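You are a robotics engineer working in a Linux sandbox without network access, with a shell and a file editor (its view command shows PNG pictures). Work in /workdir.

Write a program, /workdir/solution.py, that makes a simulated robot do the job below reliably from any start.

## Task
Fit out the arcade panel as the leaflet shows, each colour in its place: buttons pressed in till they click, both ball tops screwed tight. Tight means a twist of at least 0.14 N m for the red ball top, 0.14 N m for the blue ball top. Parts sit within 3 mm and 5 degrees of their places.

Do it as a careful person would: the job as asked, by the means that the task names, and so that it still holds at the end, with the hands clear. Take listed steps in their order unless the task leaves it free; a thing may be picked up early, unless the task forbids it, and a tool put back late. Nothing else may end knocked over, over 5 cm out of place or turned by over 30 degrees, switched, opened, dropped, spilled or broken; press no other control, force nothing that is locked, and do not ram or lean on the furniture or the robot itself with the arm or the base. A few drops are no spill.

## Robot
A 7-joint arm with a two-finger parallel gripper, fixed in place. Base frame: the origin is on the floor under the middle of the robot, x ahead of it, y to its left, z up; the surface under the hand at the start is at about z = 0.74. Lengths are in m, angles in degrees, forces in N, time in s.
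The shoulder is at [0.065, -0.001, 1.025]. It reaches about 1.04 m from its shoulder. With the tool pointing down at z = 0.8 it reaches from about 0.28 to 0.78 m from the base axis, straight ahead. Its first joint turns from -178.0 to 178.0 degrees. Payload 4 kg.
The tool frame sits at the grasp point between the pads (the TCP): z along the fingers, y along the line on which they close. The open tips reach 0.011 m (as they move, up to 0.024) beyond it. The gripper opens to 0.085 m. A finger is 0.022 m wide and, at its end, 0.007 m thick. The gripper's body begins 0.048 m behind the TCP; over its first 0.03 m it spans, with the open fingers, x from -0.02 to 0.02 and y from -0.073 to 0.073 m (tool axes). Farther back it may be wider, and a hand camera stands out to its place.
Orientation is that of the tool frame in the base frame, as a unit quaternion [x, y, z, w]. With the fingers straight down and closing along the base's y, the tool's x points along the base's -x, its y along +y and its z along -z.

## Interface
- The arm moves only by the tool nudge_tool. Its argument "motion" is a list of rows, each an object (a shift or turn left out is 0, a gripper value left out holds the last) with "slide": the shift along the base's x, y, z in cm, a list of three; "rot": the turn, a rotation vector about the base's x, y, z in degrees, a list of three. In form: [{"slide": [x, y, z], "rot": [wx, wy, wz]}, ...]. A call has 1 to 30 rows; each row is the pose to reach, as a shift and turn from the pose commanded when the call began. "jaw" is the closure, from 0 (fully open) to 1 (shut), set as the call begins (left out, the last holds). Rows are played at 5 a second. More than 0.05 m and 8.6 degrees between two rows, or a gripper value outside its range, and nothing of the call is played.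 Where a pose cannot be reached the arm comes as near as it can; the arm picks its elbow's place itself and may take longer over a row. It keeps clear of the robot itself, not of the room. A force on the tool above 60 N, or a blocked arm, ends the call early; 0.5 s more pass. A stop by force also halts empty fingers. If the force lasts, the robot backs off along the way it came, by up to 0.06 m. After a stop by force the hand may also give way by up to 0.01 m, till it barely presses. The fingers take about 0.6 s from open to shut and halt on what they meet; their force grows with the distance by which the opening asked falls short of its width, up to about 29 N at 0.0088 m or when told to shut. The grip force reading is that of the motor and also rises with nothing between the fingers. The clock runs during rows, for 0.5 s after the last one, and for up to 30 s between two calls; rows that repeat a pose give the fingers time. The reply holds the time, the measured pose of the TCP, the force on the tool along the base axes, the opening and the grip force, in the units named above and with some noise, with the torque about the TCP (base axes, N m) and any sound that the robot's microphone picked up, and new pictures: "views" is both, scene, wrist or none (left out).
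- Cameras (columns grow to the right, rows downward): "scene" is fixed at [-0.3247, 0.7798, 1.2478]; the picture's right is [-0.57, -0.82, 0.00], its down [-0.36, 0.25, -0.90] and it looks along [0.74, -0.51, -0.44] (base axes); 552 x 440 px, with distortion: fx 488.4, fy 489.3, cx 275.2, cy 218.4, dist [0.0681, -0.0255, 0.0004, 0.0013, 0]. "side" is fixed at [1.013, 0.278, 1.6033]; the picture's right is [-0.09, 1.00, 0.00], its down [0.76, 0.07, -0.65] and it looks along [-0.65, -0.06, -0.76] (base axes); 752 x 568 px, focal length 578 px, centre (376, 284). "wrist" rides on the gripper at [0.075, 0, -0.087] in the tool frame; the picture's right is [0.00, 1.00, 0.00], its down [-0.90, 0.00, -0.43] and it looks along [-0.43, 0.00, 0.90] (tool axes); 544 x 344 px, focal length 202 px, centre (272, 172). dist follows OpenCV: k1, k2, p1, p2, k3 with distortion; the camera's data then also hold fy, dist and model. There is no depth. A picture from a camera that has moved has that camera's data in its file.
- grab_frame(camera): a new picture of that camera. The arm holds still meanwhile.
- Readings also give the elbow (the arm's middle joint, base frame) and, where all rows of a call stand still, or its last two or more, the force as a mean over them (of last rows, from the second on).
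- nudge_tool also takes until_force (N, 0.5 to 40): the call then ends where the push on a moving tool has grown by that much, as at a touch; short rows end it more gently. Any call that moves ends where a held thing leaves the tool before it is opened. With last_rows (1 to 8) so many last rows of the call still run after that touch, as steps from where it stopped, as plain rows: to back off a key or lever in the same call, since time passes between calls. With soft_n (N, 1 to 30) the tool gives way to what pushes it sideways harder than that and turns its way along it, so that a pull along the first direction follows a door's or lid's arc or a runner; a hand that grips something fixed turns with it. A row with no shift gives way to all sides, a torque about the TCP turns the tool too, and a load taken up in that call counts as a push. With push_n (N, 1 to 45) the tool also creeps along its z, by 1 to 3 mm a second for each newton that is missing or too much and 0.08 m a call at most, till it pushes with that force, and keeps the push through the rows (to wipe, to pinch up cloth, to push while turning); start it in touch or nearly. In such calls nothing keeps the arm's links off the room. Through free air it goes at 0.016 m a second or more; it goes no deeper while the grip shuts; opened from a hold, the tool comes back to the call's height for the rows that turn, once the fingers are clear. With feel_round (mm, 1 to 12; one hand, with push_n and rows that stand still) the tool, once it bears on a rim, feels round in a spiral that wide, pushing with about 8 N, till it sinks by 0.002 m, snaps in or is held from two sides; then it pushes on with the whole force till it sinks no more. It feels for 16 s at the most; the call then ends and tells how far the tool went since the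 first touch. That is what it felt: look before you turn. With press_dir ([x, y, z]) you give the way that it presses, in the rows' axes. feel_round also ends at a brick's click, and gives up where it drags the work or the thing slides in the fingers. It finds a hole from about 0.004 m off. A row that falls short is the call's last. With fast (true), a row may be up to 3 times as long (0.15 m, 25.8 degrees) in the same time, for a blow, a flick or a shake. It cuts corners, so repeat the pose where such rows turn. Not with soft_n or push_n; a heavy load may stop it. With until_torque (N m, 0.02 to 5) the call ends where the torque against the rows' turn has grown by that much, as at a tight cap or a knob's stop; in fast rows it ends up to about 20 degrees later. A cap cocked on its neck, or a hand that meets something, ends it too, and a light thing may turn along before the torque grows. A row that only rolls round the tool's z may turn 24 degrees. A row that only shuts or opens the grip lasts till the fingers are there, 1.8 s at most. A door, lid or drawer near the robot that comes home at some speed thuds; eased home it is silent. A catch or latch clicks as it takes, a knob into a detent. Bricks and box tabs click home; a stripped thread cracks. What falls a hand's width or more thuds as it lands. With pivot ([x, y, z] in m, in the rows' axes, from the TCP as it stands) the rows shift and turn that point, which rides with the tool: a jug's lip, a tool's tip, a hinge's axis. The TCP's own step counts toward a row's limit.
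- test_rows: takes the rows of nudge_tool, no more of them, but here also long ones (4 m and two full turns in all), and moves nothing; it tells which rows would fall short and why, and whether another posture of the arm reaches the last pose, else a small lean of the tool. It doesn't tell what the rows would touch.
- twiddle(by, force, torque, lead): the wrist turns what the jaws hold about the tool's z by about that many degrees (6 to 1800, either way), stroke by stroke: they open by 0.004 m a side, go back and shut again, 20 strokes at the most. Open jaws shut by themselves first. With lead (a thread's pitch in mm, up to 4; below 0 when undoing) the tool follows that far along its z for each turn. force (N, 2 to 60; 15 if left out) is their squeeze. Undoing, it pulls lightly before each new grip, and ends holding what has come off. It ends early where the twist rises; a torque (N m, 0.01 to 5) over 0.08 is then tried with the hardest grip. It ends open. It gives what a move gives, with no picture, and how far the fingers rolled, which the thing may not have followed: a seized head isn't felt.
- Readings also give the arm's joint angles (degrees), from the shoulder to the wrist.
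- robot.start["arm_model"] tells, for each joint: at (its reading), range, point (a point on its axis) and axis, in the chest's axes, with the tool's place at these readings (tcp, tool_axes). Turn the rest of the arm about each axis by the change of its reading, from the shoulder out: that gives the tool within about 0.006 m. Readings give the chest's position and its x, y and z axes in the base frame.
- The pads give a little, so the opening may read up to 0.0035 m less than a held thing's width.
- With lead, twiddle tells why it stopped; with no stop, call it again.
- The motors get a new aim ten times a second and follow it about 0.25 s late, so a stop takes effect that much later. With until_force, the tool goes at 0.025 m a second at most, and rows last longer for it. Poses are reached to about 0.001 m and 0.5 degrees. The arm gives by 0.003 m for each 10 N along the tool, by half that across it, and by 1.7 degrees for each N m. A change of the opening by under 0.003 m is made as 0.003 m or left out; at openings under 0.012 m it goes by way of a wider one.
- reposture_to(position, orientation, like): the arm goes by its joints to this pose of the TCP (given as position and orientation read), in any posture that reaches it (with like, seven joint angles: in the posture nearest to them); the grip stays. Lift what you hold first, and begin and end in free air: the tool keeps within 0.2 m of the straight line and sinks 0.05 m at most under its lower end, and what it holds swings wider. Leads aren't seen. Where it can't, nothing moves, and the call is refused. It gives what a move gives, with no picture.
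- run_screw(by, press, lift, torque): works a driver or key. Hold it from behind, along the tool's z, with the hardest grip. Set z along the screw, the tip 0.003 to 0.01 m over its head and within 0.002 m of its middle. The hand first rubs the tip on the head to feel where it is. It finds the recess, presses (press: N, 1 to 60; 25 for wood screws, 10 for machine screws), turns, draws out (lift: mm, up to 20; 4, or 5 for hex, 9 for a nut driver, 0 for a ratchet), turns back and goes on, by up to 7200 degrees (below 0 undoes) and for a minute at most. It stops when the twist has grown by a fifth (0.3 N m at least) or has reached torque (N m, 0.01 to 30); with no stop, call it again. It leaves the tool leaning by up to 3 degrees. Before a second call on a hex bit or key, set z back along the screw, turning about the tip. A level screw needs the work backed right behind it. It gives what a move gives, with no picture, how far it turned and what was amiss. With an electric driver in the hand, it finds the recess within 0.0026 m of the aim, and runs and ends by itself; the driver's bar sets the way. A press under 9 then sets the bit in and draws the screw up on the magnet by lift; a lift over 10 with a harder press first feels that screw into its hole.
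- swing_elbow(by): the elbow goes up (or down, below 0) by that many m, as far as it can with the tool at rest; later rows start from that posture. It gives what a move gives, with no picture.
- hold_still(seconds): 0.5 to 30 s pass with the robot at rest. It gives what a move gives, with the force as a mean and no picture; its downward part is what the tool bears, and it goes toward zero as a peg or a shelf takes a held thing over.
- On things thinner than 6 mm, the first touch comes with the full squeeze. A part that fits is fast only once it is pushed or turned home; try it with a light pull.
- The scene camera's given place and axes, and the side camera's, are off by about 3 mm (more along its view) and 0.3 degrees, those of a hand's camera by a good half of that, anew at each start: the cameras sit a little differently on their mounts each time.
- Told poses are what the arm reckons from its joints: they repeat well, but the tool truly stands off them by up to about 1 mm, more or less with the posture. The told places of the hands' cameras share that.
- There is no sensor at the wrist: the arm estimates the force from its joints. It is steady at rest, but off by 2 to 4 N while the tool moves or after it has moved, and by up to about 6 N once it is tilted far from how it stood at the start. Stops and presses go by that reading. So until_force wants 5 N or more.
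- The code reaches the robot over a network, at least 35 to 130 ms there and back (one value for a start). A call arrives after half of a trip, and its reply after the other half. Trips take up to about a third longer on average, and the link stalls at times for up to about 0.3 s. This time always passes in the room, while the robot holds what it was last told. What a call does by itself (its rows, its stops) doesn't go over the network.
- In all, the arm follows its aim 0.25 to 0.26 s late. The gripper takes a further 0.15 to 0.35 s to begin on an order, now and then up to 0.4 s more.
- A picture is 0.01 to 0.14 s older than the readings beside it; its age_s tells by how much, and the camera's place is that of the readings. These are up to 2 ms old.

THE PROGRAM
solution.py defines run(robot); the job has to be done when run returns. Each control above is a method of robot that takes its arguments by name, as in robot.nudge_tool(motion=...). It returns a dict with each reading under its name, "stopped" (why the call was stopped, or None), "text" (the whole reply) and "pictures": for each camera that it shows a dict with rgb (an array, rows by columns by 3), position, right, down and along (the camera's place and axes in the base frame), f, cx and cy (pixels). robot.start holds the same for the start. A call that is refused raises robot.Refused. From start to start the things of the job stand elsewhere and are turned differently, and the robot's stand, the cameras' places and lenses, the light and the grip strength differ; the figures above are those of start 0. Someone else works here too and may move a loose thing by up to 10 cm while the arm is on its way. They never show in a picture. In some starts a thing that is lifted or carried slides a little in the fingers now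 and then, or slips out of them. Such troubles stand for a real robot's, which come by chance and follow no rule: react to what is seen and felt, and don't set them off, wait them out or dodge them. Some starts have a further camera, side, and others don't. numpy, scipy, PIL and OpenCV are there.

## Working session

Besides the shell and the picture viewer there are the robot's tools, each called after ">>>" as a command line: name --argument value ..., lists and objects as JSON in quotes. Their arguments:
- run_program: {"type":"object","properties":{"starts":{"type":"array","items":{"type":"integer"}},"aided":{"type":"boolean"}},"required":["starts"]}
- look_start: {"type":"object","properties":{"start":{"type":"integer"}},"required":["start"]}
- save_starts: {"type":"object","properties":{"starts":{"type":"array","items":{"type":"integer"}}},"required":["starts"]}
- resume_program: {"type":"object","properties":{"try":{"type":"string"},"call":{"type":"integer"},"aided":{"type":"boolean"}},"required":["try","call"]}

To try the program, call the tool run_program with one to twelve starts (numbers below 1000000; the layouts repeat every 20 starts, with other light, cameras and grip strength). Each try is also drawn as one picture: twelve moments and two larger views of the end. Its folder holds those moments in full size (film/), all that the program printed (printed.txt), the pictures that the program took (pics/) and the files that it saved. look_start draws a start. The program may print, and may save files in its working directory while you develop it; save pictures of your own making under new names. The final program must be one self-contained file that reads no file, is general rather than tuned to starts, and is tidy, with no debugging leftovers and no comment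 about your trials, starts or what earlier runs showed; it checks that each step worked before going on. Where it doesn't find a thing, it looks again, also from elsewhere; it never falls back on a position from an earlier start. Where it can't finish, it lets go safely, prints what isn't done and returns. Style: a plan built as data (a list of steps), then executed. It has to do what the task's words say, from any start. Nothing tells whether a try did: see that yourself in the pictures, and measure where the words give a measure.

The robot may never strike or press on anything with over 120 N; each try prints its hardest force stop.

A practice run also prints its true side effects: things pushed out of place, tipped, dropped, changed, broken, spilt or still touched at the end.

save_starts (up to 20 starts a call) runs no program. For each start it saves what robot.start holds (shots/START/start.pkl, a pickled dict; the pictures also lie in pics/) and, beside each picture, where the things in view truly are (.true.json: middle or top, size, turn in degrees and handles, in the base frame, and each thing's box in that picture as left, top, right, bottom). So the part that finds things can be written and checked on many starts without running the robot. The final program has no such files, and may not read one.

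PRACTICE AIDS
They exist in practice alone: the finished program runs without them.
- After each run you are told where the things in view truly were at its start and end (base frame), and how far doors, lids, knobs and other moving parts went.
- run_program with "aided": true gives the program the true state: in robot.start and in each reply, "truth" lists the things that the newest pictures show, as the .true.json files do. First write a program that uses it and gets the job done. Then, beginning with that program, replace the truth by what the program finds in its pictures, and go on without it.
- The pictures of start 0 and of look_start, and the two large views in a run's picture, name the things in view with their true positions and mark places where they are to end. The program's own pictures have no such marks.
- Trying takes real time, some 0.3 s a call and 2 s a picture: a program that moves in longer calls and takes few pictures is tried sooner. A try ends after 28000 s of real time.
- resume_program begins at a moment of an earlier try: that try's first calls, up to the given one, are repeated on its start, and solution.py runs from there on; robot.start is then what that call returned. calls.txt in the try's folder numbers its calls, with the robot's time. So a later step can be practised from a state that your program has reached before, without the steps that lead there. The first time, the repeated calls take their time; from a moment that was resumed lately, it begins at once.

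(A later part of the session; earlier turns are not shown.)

```bash
cd /workdir && ls -la . src dev runs && cat src/a_vision.py
```

```text
.:
total 40
drwxr-xr-x  8 agent agent 4096 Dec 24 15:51 .
drwxr-xr-x 22 root  root  4096 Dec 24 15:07 ..
drwxr-xr-x  2 agent agent 4096 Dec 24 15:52 dev
drwxr-xr-x  2 agent agent 4096 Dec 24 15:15 pics
drwxr-xr-x  9 agent agent 4096 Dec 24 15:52 runs
-rw-r--r--  1 agent agent 1043 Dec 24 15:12 sheet.py
drwxr-xr-x 22 agent agent 4096 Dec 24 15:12 shots
-rw-r--r--  1 agent agent 3982 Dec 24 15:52 solution.py
drwxr-xr-x  2 agent agent 4096 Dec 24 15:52 src
drwxr-xr-x  3 agent agent 4096 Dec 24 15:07 start0

dev:
total 68
drwxr-xr-x 2 agent agent 4096 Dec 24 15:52 .
drwxr-xr-x 8 agent agent 4096 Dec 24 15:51 ..
-rw-r--r-- 1 agent agent 3904 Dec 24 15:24 ba.py
-rw-r--r-- 1 agent agent 2916 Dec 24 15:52 base.py
-rw-r--r-- 1 agent agent  771 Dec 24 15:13 e1.py
-rw-r--r-- 1 agent agent 2088 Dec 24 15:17 e2.py
-rw-r--r-- 1 agent agent 2637 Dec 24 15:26 e3.py
-rw-r--r-- 1 agent agent 3139 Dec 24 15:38 e4.py
-rw-r--r-- 1 agent agent 1066 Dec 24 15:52 e5.py
-rw-r--r-- 1 agent agent 1312 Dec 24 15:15 geo.py
-rw-r--r-- 1 agent agent  895 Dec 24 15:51 lib.py
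-rw-r--r-- 1 agent agent  924 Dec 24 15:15 mont.py
-rw-r--r-- 1 agent agent  739 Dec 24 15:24 show.py
-rw-r--r-- 1 agent agent  816 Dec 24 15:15 t1.py
-rw-r--r-- 1 agent agent 1542 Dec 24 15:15 t2.py
-rw-r--r-- 1 agent agent 1950 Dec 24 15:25 t3.py
-rw-r--r-- 1 agent agent 1149 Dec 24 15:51 t4.py

runs:
total 36
drwxr-xr-x 9 agent agent 4096 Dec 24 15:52 .
drwxr-xr-x 8 agent agent 4096 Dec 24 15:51 ..
drwxr-xr-x 4 agent agent 4096 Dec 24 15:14 002_start0
drwxr-xr-x 4 agent agent 4096 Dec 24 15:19 003_start0
drwxr-xr-x 4 agent agent 4096 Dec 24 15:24 004_start0
drwxr-xr-x 4 agent agent 4096 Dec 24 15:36 005_start0
drwxr-xr-x 4 agent agent 4096 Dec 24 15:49 006_start0
drwxr-xr-x 4 agent agent 4096 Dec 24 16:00 007_start0
drwxr-xr-x 4 agent agent 4096 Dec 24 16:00 007_start1

src:
total 20
drwxr-xr-x 2 agent agent  4096 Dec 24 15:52 .
drwxr-xr-x 8 agent agent  4096 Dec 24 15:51 ..
-rw-r--r-- 1 agent agent 11851 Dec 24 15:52 a_vision.py
"""Fit out the arcade panel: 13 snap-in buttons, two shaft sleeves, two dust discs, two ball tops.

The panel is found in the pictures and serves as the target on which the wrist camera is calibrated.
The leaflet's steps are then built as a list and executed; each one is checked by sight, feel or sound.
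Lengths are in metres and angles in degrees.
"""
from dataclasses import dataclass, field

import cv2
import numpy as np
from scipy.ndimage import gaussian_filter1d
from scipy.optimize import least_squares
from scipy.spatial.transform import Rotation

MM = 0.001
UP = np.array([0.0, 0.0, 1.0])

# ---------------------------------------------------------------- the kit

# Places on the panel, from its middle: along it (player 1 to player 2) and towards its back.
HOLES = {f"player {player} {row} {column + 1}": np.array([u + shift, v + offset]) * MM
         for player, shift in ((1, 0), (2, 240))
         for row, offset in (("back", 0), ("front", -42))
         for column, (u, v) in enumerate(((-125, 3), (-83, 15), (-41, 9)))}
HOLES["start"] = np.array([0, 63]) * MM
SHAFTS = {"player 1 stick": np.array([-195, -11]) * MM, "player 2 stick": np.array([45, -11]) * MM}
HOLE_RADIUS = 14.8 * MM
PANEL_OUTLINE = np.array([-239.8, 239.8, -94.0, 95.7]) * MM
RED_STRIPE = np.array([-221.0, -19.4, -81.9, -77.8]) * MM
BLUE_STRIPE = np.array([19.4, 221.0, -81.9, -77.8]) * MM
PANEL_OVER_TABLE = 0.087
PANEL_OVER_BOARD = 0.070
TABLE_HEIGHT = 0.74
SHAFT_HEIGHT = 36 * MM

# Outlines of the parts: convex pieces, each a list of (radius, height over the part's foot) in mm.
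BALL_RADIUS, BALL_MIDDLE = 17.5, 15.5
SHAPES = {
    "button": [[(13.0, 0.0), (14.6, 2.0), (14.6, 18.0)], [(17.0, 18.0), (17.0, 22.3), (16.3, 23.0)],
               [(13.2, 23.0), (13.2, 26.5), (11.5, 28.0)]],
    "sleeve": [[(7.0, 0.0), (7.0, 29.0)]],
    "disc": [[(20.0, 0.0), (20.0, 2.0)]],
    "ball": [[(BALL_RADIUS * np.cos(a), BALL_MIDDLE + BALL_RADIUS * np.sin(a))
              for a in np.radians(np.arange(-62, 90, 7.5))]],
}


def unit(vector):
    vector = np.asarray(vector, float)
    return vector / np.maximum(np.linalg.norm(vector, axis=-1, keepdims=True), 1e-12)


def heading(degrees):
    return np.array([np.cos(np.radians(degrees)), np.sin(np.radians(degrees)), 0.0])


def bearing(vector):
    return float(np.degrees(np.arctan2(vector[1], vector[0])))


def wrap(degrees):
    return (degrees + 180.0) % 360.0 - 180.0


def at_height(point, z):
    return np.array([point[0], point[1], z])


def flat_distance(a, b):
    return float(np.hypot(a[0] - b[0], a[1] - b[1]))


@dataclass
class Panel:
    """The middle of the panel's top face and the direction of its long side."""
    middle: np.ndarray
    yaw: float

    @property
    def top(self):
        return self.middle[2]

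    @property
    def board(self):
        return self.top - PANEL_OVER_BOARD

    def world(self, uv, height=0.0):
        uv = np.asarray(uv, float)
        return self.middle + uv[..., :1] * heading(self.yaw) + uv[..., 1:2] * heading(self.yaw + 90) + height * UP

    def local(self, points):
        offset = np.asarray(points) - self.middle
        return np.stack([offset @ heading(self.yaw), offset @ heading(self.yaw + 90), offset[..., 2]], -1)

    def moved(self, change):
        return Panel(self.middle + np.asarray(change[:3]) * MM, self.yaw + change[3])

    def outside_by(self, points):
        """How far points lie beside the panel, seen from above (negative over it)."""
        beyond = np.abs(self.local(points)[..., :2]) - PANEL_OUTLINE[[1, 3]]
        return np.linalg.norm(np.maximum(beyond, 0), axis=-1) + np.minimum(beyond.max(-1), 0)


# ---------------------------------------------------------------- pictures

class View:
    """A picture with its camera. mount corrects the told camera pose (mm and degrees, camera axes)."""

    def __init__(self, picture, mount=np.zeros(6)):
        self.picture = picture
        self.rgb = picture["rgb"]
        left, _, right = np.linalg.svd(np.array([picture["right"], picture["down"], picture["along"]], float))
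        told = left @ right
        self.position = np.asarray(picture["position"], float) + told.T @ mount[:3] * MM
        self.axes = Rotation.from_rotvec(mount[3:], degrees=True).as_matrix().T @ told
        self.focal = np.array([picture["f"], picture.get("fy") or picture["f"]])
        self.centre = np.array([picture["cx"], picture["cy"]]) - 0.5
        self.free = np.ones(self.rgb.shape[:2], np.uint8)

    def project(self, points):
        seen = (np.asarray(points) - self.position) @ self.axes.T
        xy = np.clip(seen[..., :2] / np.maximum(seen[..., 2:], 1e-3), -30, 30)
        if self.picture.get("dist") is not None:
            square = np.minimum((xy ** 2).sum(-1, keepdims=True), 1.0)
            xy = xy * (1 + self.picture["dist"][0] * square + self.picture["dist"][1] * square ** 2)
        return xy * self.focal + self.centre

    def on_level(self, pixels, z):
        """Where the rays through pixels of the wrist camera meet the level z."""
        xy = (np.asarray(pixels, float) - self.centre) / self.focal
        rays = np.concatenate([xy, np.ones_like(xy[..., :1])], -1) @ self.axes
        return self.position + rays * ((z - self.position[2]) / np.minimum(rays[..., 2:], -1e-3))

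    def colours(self, pixels):
        pixels = np.asarray(pixels, np.float32)
        grid = pixels.reshape(len(pixels), -1, 2)
        found = cv2.remap(self.rgb.astype(np.float32), grid, None, cv2.INTER_CUBIC, borderMode=cv2.BORDER_REPLICATE)
        return found.reshape(pixels.shape[:-1] + (3,))

    def shows(self, pixels, border=3):
        """Which pixels lie in the picture and are not hidden."""
        height, width = self.free.shape
        x, y = np.round(np.moveaxis(np.asarray(pixels), -1, 0)).astype(int)
        inside = (x >= border) & (x < width - border) & (y >= border) & (y < height - border)
        return inside & (self.free[np.clip(y, 0, height - 1), np.clip(x, 0, width - 1)] > 0)

    def cover(self, point_sets, grow=0):
        """A mask of the convex bodies spanned by each set of points."""
        mask = np.zeros_like(self.free)
        for points in point_sets:
            pixels = np.round(self.project(np.reshape(points, (-1, 3)))).astype(np.int32)
            cv2.fillConvexPoly(mask, cv2.convexHull(pixels), 1)
        return cv2.dilate(mask, np.ones((2 * grow + 1,) * 2, np.uint8))

    def hide(self, point_sets, grow=2):
        self.free &= 1 - self.cover(point_sets, grow)


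def find_edges(view, pixels, normals, reach, weights=None):
    """The strongest edge within reach along each normal: its place and its strength.

    weights (one colour direction for each pixel) tell how the colour changes outwards; else any change counts.
    """
    steps = np.arange(-reach - 2, reach + 2.01, 0.25)
    lines = pixels[:, None] + steps[None, :, None] * normals[:, None]
    tangents = normals[:, None, ::-1] * [1, -1]
    profile = sum(view.colours(lines + side * tangents) for side in (-0.8, 0, 0.8)) / 3
    slope = 4 * gaussian_filter1d(profile, 2.4, axis=1, order=1)
    strength = np.linalg.norm(slope, axis=2) / 3 ** 0.5 if weights is None else (slope * weights[:, None]).sum(2)
    best = 8 + (strength * (1 - 0.3 * (steps / reach) ** 2))[:, 8:-8].argmax(1)
    before, peak, after = (strength[np.arange(len(best)), best + k] for k in (-1, 0, 1))
    shift = steps[best] + 0.125 * np.clip((before - after) / np.minimum(before - 2 * peak + after, -1e-6), -2, 2)
    return pixels + shift[:, None] * normals, np.where((peak >= before) & (peak >= after), peak, 0.0)


def rings(kind, foot, axis=UP, count=48):
    """Points on the rims of a part, as one array for each convex piece."""
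    first = unit(np.cross(axis, [1, 0, 0] if abs(axis[0]) < 0.8 else [0, 1, 0]))
    angles = np.linspace(0, 2 * np.pi, count, endpoint=False)[:, None]
    circle = np.cos(angles) * first + np.sin(angles) * np.cross(axis, first)
    return [np.concatenate([foot + (radius * circle + height * axis) * MM for radius, height in piece])
            for piece in SHAPES[kind]]


def silhouette(view, kind, foot, axis=UP, spacing=2.0):
    """Points of a part that lie on its outline in a view, with the outward normals there."""
    pieces = rings(kind, foot, axis)
    flat = [view.project(piece).astype(np.float32) for piece in pieces]
    hulls = [cv2.convexHull(pixels, returnPoints=False).ravel() for pixels in flat]
    points, normals = [], []
    for index, (piece, pixels, hull) in enumerate(zip(pieces, flat, hulls)):
        loop = np.append(hull, hull[0])
        sides = np.diff(pixels[loop], axis=0)
        run = np.concatenate([[0], np.cumsum(np.linalg.norm(sides, axis=1))])
        marks = np.linspace(0, run[-1], int(np.clip(run[-1] / spacing, 16, 120)), endpoint=False)
        on_piece = np.stack([np.interp(marks, run, piece[loop, k]) for k in range(3)], 1)
        outward = unit(sides[np.clip(np.searchsorted(run, marks, "right") - 1, 0, len(sides) - 1)][:, ::-1] * [1, -1])
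        beyond = view.project(on_piece) + 0.7 * outward
        keep = np.ones(len(marks), bool)
        for other in set(range(len(pieces))) - {index}:
            corners = flat[other][hulls[other]]
            along = np.roll(corners, -1, 0) - corners
            offset = beyond[:, None] - corners
            keep &= ~(along[:, 0] * offset[..., 1] - along[:, 1] * offset[..., 0] >= 0).all(1)
        points.append(on_piece[keep])
        normals.append(outward[keep])
    return np.concatenate(points), np.concatenate(normals)


def fit_outline(views, kind, foot, axis=UP, slides=np.eye(3)[:2], turns=(), reaches=(5, 3, 2), weights=None):
    """Shift a part along slides, and turn it about turns, till its outline lies on edges of the views.

    Returns its foot, its axis and the share of its visible outline that has an edge right on it.
    """
    slides, turns = np.reshape(slides, (-1, 3)), np.reshape(turns, (-1, 3))
    share = 0.0
    for reach in reaches:
        pivot = foot + axis * 15 * MM
        rows, gaps, strong, total = [], [], [], 0
        for view in views:
            points, normals = silhouette(view, kind, foot, axis)
            pixels = view.project(points)
            seen = view.shows(pixels) & view.shows(pixels + 2 * normals)
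            total += len(points)
            if seen.sum() < 6:
                continue
            points, normals, pixels = points[seen], normals[seen], pixels[seen]
            found, strength = find_edges(view, pixels, normals, reach,
                                         None if weights is None else np.tile(weights, (len(pixels), 1)))
            moves = [MM * slide for slide in slides] + [np.cross(turn, points - pivot) * 0.05 for turn in turns]
            rows.append(np.stack([((view.project(points + 0.1 * move) - pixels) * normals).sum(1) * 10
                                  for move in moves], 1))
            gaps.append(((found - pixels) * normals).sum(1))
            strong.append(strength > 2.5)
        if not rows or np.concatenate(strong).sum() < 6:
            return foot, axis, 0.0
        rows, gaps, strong = np.concatenate(rows), np.concatenate(gaps), np.concatenate(strong)
        change = np.zeros(rows.shape[1])
        for scale in (reach, reach / 2, 0.6, 0.4, 0.4):
            weight = strong / (1 + ((gaps - rows @ change) / scale) ** 2)
            change = np.linalg.solve(rows.T @ (rows * weight[:, None]) + 0.02 * np.eye(len(change)),
                                     rows.T @ (gaps * weight))
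        turn = Rotation.from_rotvec(change[len(slides):] @ turns * 0.05)
        foot = pivot + turn.apply(foot - pivot) + change[:len(slides)] @ slides * MM
        axis = turn.apply(axis)
        share = float((strong & (np.abs(gaps - rows @ change) < 0.7)).sum() / max(len(gaps), 0.4 * total))
    return foot, axis, share
```

```bash
cd /workdir && cat dev/base.py dev/ba.py dev/lib.py dev/mont.py dev/show.py dev/geo.py
```

```text
import numpy as np, cv2, pickle, time
np.set_printoptions(suppress=True)
from scipy.spatial.transform import Rotation as Rot

def down(yaw, tilt=0.0):
    """tool pointing down; yaw: direction (deg) in which the camera looks out; tilt: fingers swing outwards"""
    return Rot.from_euler('z', yaw, degrees=True) * Rot.from_euler('y', -tilt, degrees=True) * Rot.from_quat([0, 1, 0, 0])

class Arm:
    def __init__(self, robot):
        self.robot = robot
        self.r = robot.start
        self.sync()
        self.n = 0
        self.shots = []
    def sync(self):
        self.p = np.array(self.r['position'], float)
        self.R = Rot.from_quat(self.r['orientation'])
    def log(self, tag):
        r = self.r
        print(tag, 't=%.1f wall=%.0f' % (r['time'], time.time()%10000), 'p', np.round(toB(r['position'])*1000,1), 'err', np.round((np.array(r['position']) - self.p) * 1000, 1), 'F', r['contact_force'], 'T', r['wrist_torque'], 'open', r['opening'], 'gf', r['grasp_force'], r['stopped'] or '', {k:v for k,v in r.items() if k not in KNOWN} or '')
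    def move(self, p=None, R=None, step=0.04, turn=8.0, hold=0, tag='', **kw):
        p = self.p if p is None else np.array(p, float)
        R = self.R if R is None else R
        d = p - self.p
        w = (R * self.R.inv()).as_rotvec(degrees=True)
        n = int(max(1, np.ceil(np.linalg.norm(d) / step), np.ceil(np.linalg.norm(w) / turn)))
        n = min(n, 30 - hold)
        rows = [dict(slide=list(map(float, d * 100 * k / n)), rot=list(map(float, w * k / n))) for k in range(1, n + 1)]
        rows += [dict(rows[-1]) for _ in range(hold)]
        self.r = self.robot.nudge_tool(motion=rows, **kw)
        self.p, self.R = p, R
        self.log(tag)
        if self.r["stopped"] or any(k.startswith("out of") for k in self.r):
            self.sync()
        return self.r
    def snap(self, name, cam='wrist'):
        r = self.robot.grab_frame(camera=cam)
        self.shots.append(dict(name=name, pic=r['pictures'][cam], position=self.r['position'], orientation=self.r['orientation'], opening=self.r['opening'], truth=r.get('truth')))
        pickle.dump(self.shots, open('shots.pkl', 'wb'))
        return r['pictures'][cam]
O = np.array([0.338, 0.253, 0.0]); U = np.array([1, -1, 0]) / 2 ** .5; V = np.array([1, 1, 0]) / 2 ** .5; Z = np.array([0, 0, 1.0])
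def B(u, v, z): return O + U * u + V * v + Z * z
def toB(p): p=np.asarray(p)-O; return np.stack([p@U,p@V,p@Z],-1)
KNOWN=['stopped', 'text', 'time', 'position', 'orientation', 'contact_force', 'wrist_torque', 'opening', 'grasp_force', 'joint angles', 'elbow', "joints allow a turn about the tool's z of", 'chest position', 'chest axes', 'truth', 'pictures']
def home(a,p,R,like):
    a.r=a.robot.reposture_to(position=list(map(float,p)),orientation=list(map(float,R.as_quat())),like=like)
    a.p,a.R=np.array(p),R; a.log('reposture')
def jaw(w): return float(np.clip(1-w/0.085,0,1))
from geo import *
from scipy.optimize import least_squares
from scipy.ndimage import gaussian_filter1d
import sys
S=pickle.load(open('../runs/004_start0/shots.pkl','rb'))[:16]
holes0=np.array([(-125,3),(-83,15),(-41,9),(-125,-39),(-83,-27),(-41,-33),(115,3),(157,15),(199,9),(115,-39),(157,-27),(199,-33),(0,62)])/1000.
def model(g):
    holes=holes0+g[:26].reshape(-1,2)/1000; r=0.015+g[26]/1000
    P=[];N=[];K=[]
    a=np.arange(24)*np.pi/12; n=np.stack([np.cos(a),np.sin(a)],1)
    for h in holes: P.append(h+r*n);N.append(n);K+=[0]*24
    def rect(u0,u1,v0,v1,k,st=0.008):
        nu,nv={1:(25,2),2:(25,2),3:(50,20)}[k]
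        t=(np.arange(nu)+.5)/nu; s=(np.arange(nv)+.5)/nv
        for v,sg in((v0,-1),(v1,1)): P.append(np.stack([u0+(u1-u0)*t,v+0*t],1));N.append(np.tile([0,sg],(nu,1)));K.extend([k]*nu)
        for u,sg in((u0,-1),(u1,1)): P.append(np.stack([u+0*s,v0+(v1-v0)*s],1));N.append(np.tile([sg,0],(nv,1)));K.extend([k]*nv)
    e=g[27:]/1000
    rect(-.2215+e[0],-.019+e[1],-.082+e[4],-.077+e[5],1);rect(.019+e[2],.2215+e[3],-.082+e[4],-.077+e[5],2);rect(-.24+e[6],.24+e[7],-.095+e[8],.095+e[9],3)
    return np.vstack(P),np.vstack(N),np.array(K)
def cam(pic,m):
    M=np.array([pic['right'],pic['down'],pic['along']]); u,s,vt=np.linalg.svd(M);M=u@vt
    pos=pic['position']+M.T@m[:3]/1000; M=Rot.from_rotvec(m[3:6],degrees=True).as_matrix().T@M
    return dict(position=pos,right=M[0],down=M[1],along=M[2],f=pic['f']*(1+m[6]/1000),cx=pic['cx'],cy=pic['cy'])
def world(P,q):
    c,s=np.cos(np.radians(-45+q[3])),np.sin(np.radians(-45+q[3]))
    o=B(-0.002,0.1565,0.827)+q[:3]/1000
    return o+P[:,:1]*np.array([c,s,0])+P[:,1:]*np.array([-s,c,0])
def measure(pic,c,P,N,K,q,reach):
    W=world(P,q);px=proj(c,W);T=np.stack([-N[:,1],N[:,0]],1)
    t=proj(c,world(P+T*1e-4,q))-px;t/=np.linalg.norm(t,axis=1)[:,None];n=np.stack([t[:,1],-t[:,0]],1)
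    n*=np.sign(((proj(c,world(P+N*1e-4,q))-px)*n).sum(1))[:,None]
    s=np.arange(-reach-2,reach+2.01,0.25)
    im=pic['rgb'].astype(np.float32)
    prof=0
    for k in(-1,0,1):
        xy=(px[:,None]+s[None,:,None]*n[:,None]+k*t[:,None]-0.5).astype(np.float32)
        prof=prof+cv2.remap(im,xy[...,0],xy[...,1],cv2.INTER_CUBIC)/3
    d=gaussian_filter1d(prof,2.4,axis=1,order=1)*4
    w=np.array([[.33,.33,.33],[-1,0,0],[0,0,-1],[1,0,-1]])[K]
    g=(d*w[:,None]).sum(2); g[:,:8]=0;g[:,-8:]=0
    i=np.clip(g.argmax(1),1,len(s)-2);j=np.arange(len(P));a,b,cc=g[j,i-1],g[j,i],g[j,i+1]
    off=s[i]+0.25*0.5*(a-cc)/np.minimum(a-2*b+cc,-1e-6)
    ok=(b>5)&(px[:,0]>6)&(px[:,0]<538)&(px[:,1]>6)&(px[:,1]<195)&(np.abs(off)<reach-.3)
    view=(W-c['position']);Nw=world(P+N,q)-W
    facing=(view*Nw).sum(1)/np.linalg.norm(view,axis=1)
    ok&=~((K==0)&(facing>0.0)); ok&=~((K==3)&(facing<0.0))
    return px+off[:,None]*n,n,ok
g=np.zeros(37);q=np.zeros(4);m=np.zeros(7);e=np.zeros((len(S),6))
for it,reach in enumerate((6,3,2,2)):
    P,N,K=model(g);obs=[measure(s['pic'],cam(s['pic'],m+np.r_[e[i],0]),P,N,K,q,reach) for i,s in enumerate(S)]
    def res(x,det=False):
        g,q,m,e=x[:37],x[37:41],x[41:48],x[48:].reshape(-1,6);P,N,K=model(g);W=world(P,q);r=[]
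        for s,(px,n,ok),ee in zip(S,obs,e): r.append(((proj(cam(s['pic'],m+np.r_[ee,0]),W[ok])-px[ok])*n[ok]).sum(1))
        if det: return r
        return np.concatenate(r+[g*0.05,g[:26].reshape(-1,2)[:12].mean(0)*50,[50*(g[:26].reshape(-1,2)[:12,1]*holes0[:12,0]).sum(),(q[2])*5,m[6]*3,50*(g[:26].reshape(-1,2)[:12,0]*holes0[:12,0]).sum()],m[:3]*.05,(e*[1,1,1,6,6,6]).ravel()*.5])
    x=least_squares(res,np.r_[g,q,m,e.ravel()],loss='soft_l1',f_scale=0.3,max_nfev=15).x
    g,q,m,e=x[:37],x[37:41],x[41:48],x[48:].reshape(-1,6)
np.set_printoptions(suppress=True,precision=2,linewidth=200)
print(holes0*1000+g[:26].reshape(-1,2),g[26:],q,m,sep='\n')
for s,r,ee in zip(S,res(x,True),e): print(s['name'],len(r),round(np.median(abs(r)),3),ee)
print(toB(world(np.zeros((1,2)),q))*1000)
import sys,pickle,glob
exec(''.join(open(f).read() for f in sorted(glob.glob('/workdir/src/[a-y]_*.py'))))
from mont import mont
from geo import B,toB
np.set_printoptions(suppress=True,precision=2,linewidth=200)
def shots(run): return pickle.load(open(f'/workdir/runs/{run}/shots.pkl','rb'))
def draw(view,fits,k=5,half=45,centre=None):
    c=view.project(fits[0][1]+fits[0][2]*0.014) if centre is None else centre
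    x0,y0=int(c[0]-half),int(c[1]-half)
    M=np.float32([[k,0,-x0*k+(k-1)/2],[0,k,-y0*k+(k-1)/2]])
    im=cv2.warpAffine(np.ascontiguousarray(view.rgb[:,:,::-1]),M,(2*half*k,2*half*k),flags=cv2.INTER_CUBIC)
    for kind,foot,axis in fits:
        P,_=silhouette(view,kind,foot,axis); px=view.project(P)
        for p,ok in zip(px,view.shows(px)):
            q=M@[p[0],p[1],1]; cv2.circle(im,(int(round(q[0])),int(round(q[1]))),1,(0,255,0) if ok else (0,0,255),-1)
    return im
import sys,cv2,numpy as np
def mont(files,out,scale=1.8,cols=2,crop=None):
    ims=[]
    for f in files:
        im=cv2.imread(f) if isinstance(f,str) else f
        if crop: im=im[crop[1]:crop[3],crop[0]:crop[2]]
        im=cv2.resize(im,None,fx=scale,fy=scale,interpolation=cv2.INTER_CUBIC)
        if isinstance(f,str): cv2.putText(im,f.split('/')[-1],(5,18),0,0.55,(0,255,255),1)
        ims.append(im)
    H=max(i.shape[0] for i in ims);W=max(i.shape[1] for i in ims)
    ims=[cv2.copyMakeBorder(i,0,H-i.shape[0],0,W-i.shape[1],0) for i in ims]
    while len(ims)%cols: ims.append(np.zeros_like(ims[0]))
    cv2.imwrite(out,np.vstack([np.hstack(ims[i:i+cols]) for i in range(0,len(ims),cols)]))
if __name__=='__main__':
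    out,scale,cols=sys.argv[1],float(sys.argv[2]),int(sys.argv[3])
    fs=sys.argv[4:];crop=None
    if ',' in fs[0]: crop=list(map(int,fs[0].split(',')));fs=fs[1:]
    mont(fs,out,scale,cols,crop)
import sys,pickle,cv2
from mont import mont
run=sys.argv[1]; scale=float(sys.argv[2]); cols=int(sys.argv[3]); names=sys.argv[4:]; crop=None
if ',' in names[0]: crop=list(map(int,names[0].split(','))); names=names[1:]
S=pickle.load(open(f'/workdir/runs/{run}/shots.pkl','rb'))
ims=[]
for n in names:
    for i,s in enumerate(S):
        if s['name']==n or (n.endswith('*') and s['name'].startswith(n[:-1])) or n=='#%d'%i:
            im=s['pic']['rgb'][:,:,::-1]
            if crop: im=im[crop[1]:crop[3],crop[0]:crop[2]]
            im=cv2.resize(im,None,fx=scale,fy=scale,interpolation=cv2.INTER_CUBIC)
            cv2.putText(im,'%d %s'%(i,s['name']),(5,18),0,0.55,(0,255,255),1); ims.append(im)
mont(ims,'/workdir/pics/m1.png',1,cols)
import numpy as np, cv2, pickle
from scipy.spatial.transform import Rotation as Rot
O = np.array([0.338, 0.253, 0.0]); U = np.array([1, -1, 0]) / 2 ** .5; V = np.array([1, 1, 0]) / 2 ** .5; Z = np.array([0, 0, 1.0])
def B(u, v, z): return O + U * u + V * v + Z * z
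def toB(p): p=np.asarray(p)-O; return np.stack([p@U,p@V,p@Z],-1)
def proj(pic,P):
    M=np.array([pic['right'],pic['down'],pic['along']]); q=(np.asarray(P)-pic['position'])@M.T
    x=q[...,0]/q[...,2]; y=q[...,1]/q[...,2]
    if pic.get('dist') is not None:
        k1,k2,p1,p2,k3=pic['dist']; r=x*x+y*y; s=1+k1*r+k2*r*r+k3*r**3
        x,y=x*s+2*p1*x*y+p2*(r+2*x*x), y*s+p1*(r+2*y*y)+2*p2*x*y
    return np.stack([pic['cx']+pic['f']*x,pic['cy']+pic.get('fy',pic['f'])*y],-1)
def ortho(pic,u0,u1,v0,v1,z,res):
    us=np.arange(u0,u1,res); vs=np.arange(v1,v0,-res)
    P=O+us[None,:,None]*U+vs[:,None,None]*V+z*Z
    q=(proj(pic,P)-0.5).astype(np.float32)
    return cv2.remap(pic['rgb'],q[...,0],q[...,1],cv2.INTER_CUBIC)
def ray(pic,px):
    d=(px[0]-pic['cx'])/pic['f']*pic['right']+(px[1]-pic['cy'])/pic['f']*pic['down']+pic['along']
    return d/np.linalg.norm(d)
def tri(obs):
    A=np.zeros((3,3));b=np.zeros(3)
    for pic,px in obs:
        d=ray(pic,px);M=np.eye(3)-np.outer(d,d);A+=M;b+=M@pic['position']
    return np.linalg.solve(A,b)
```

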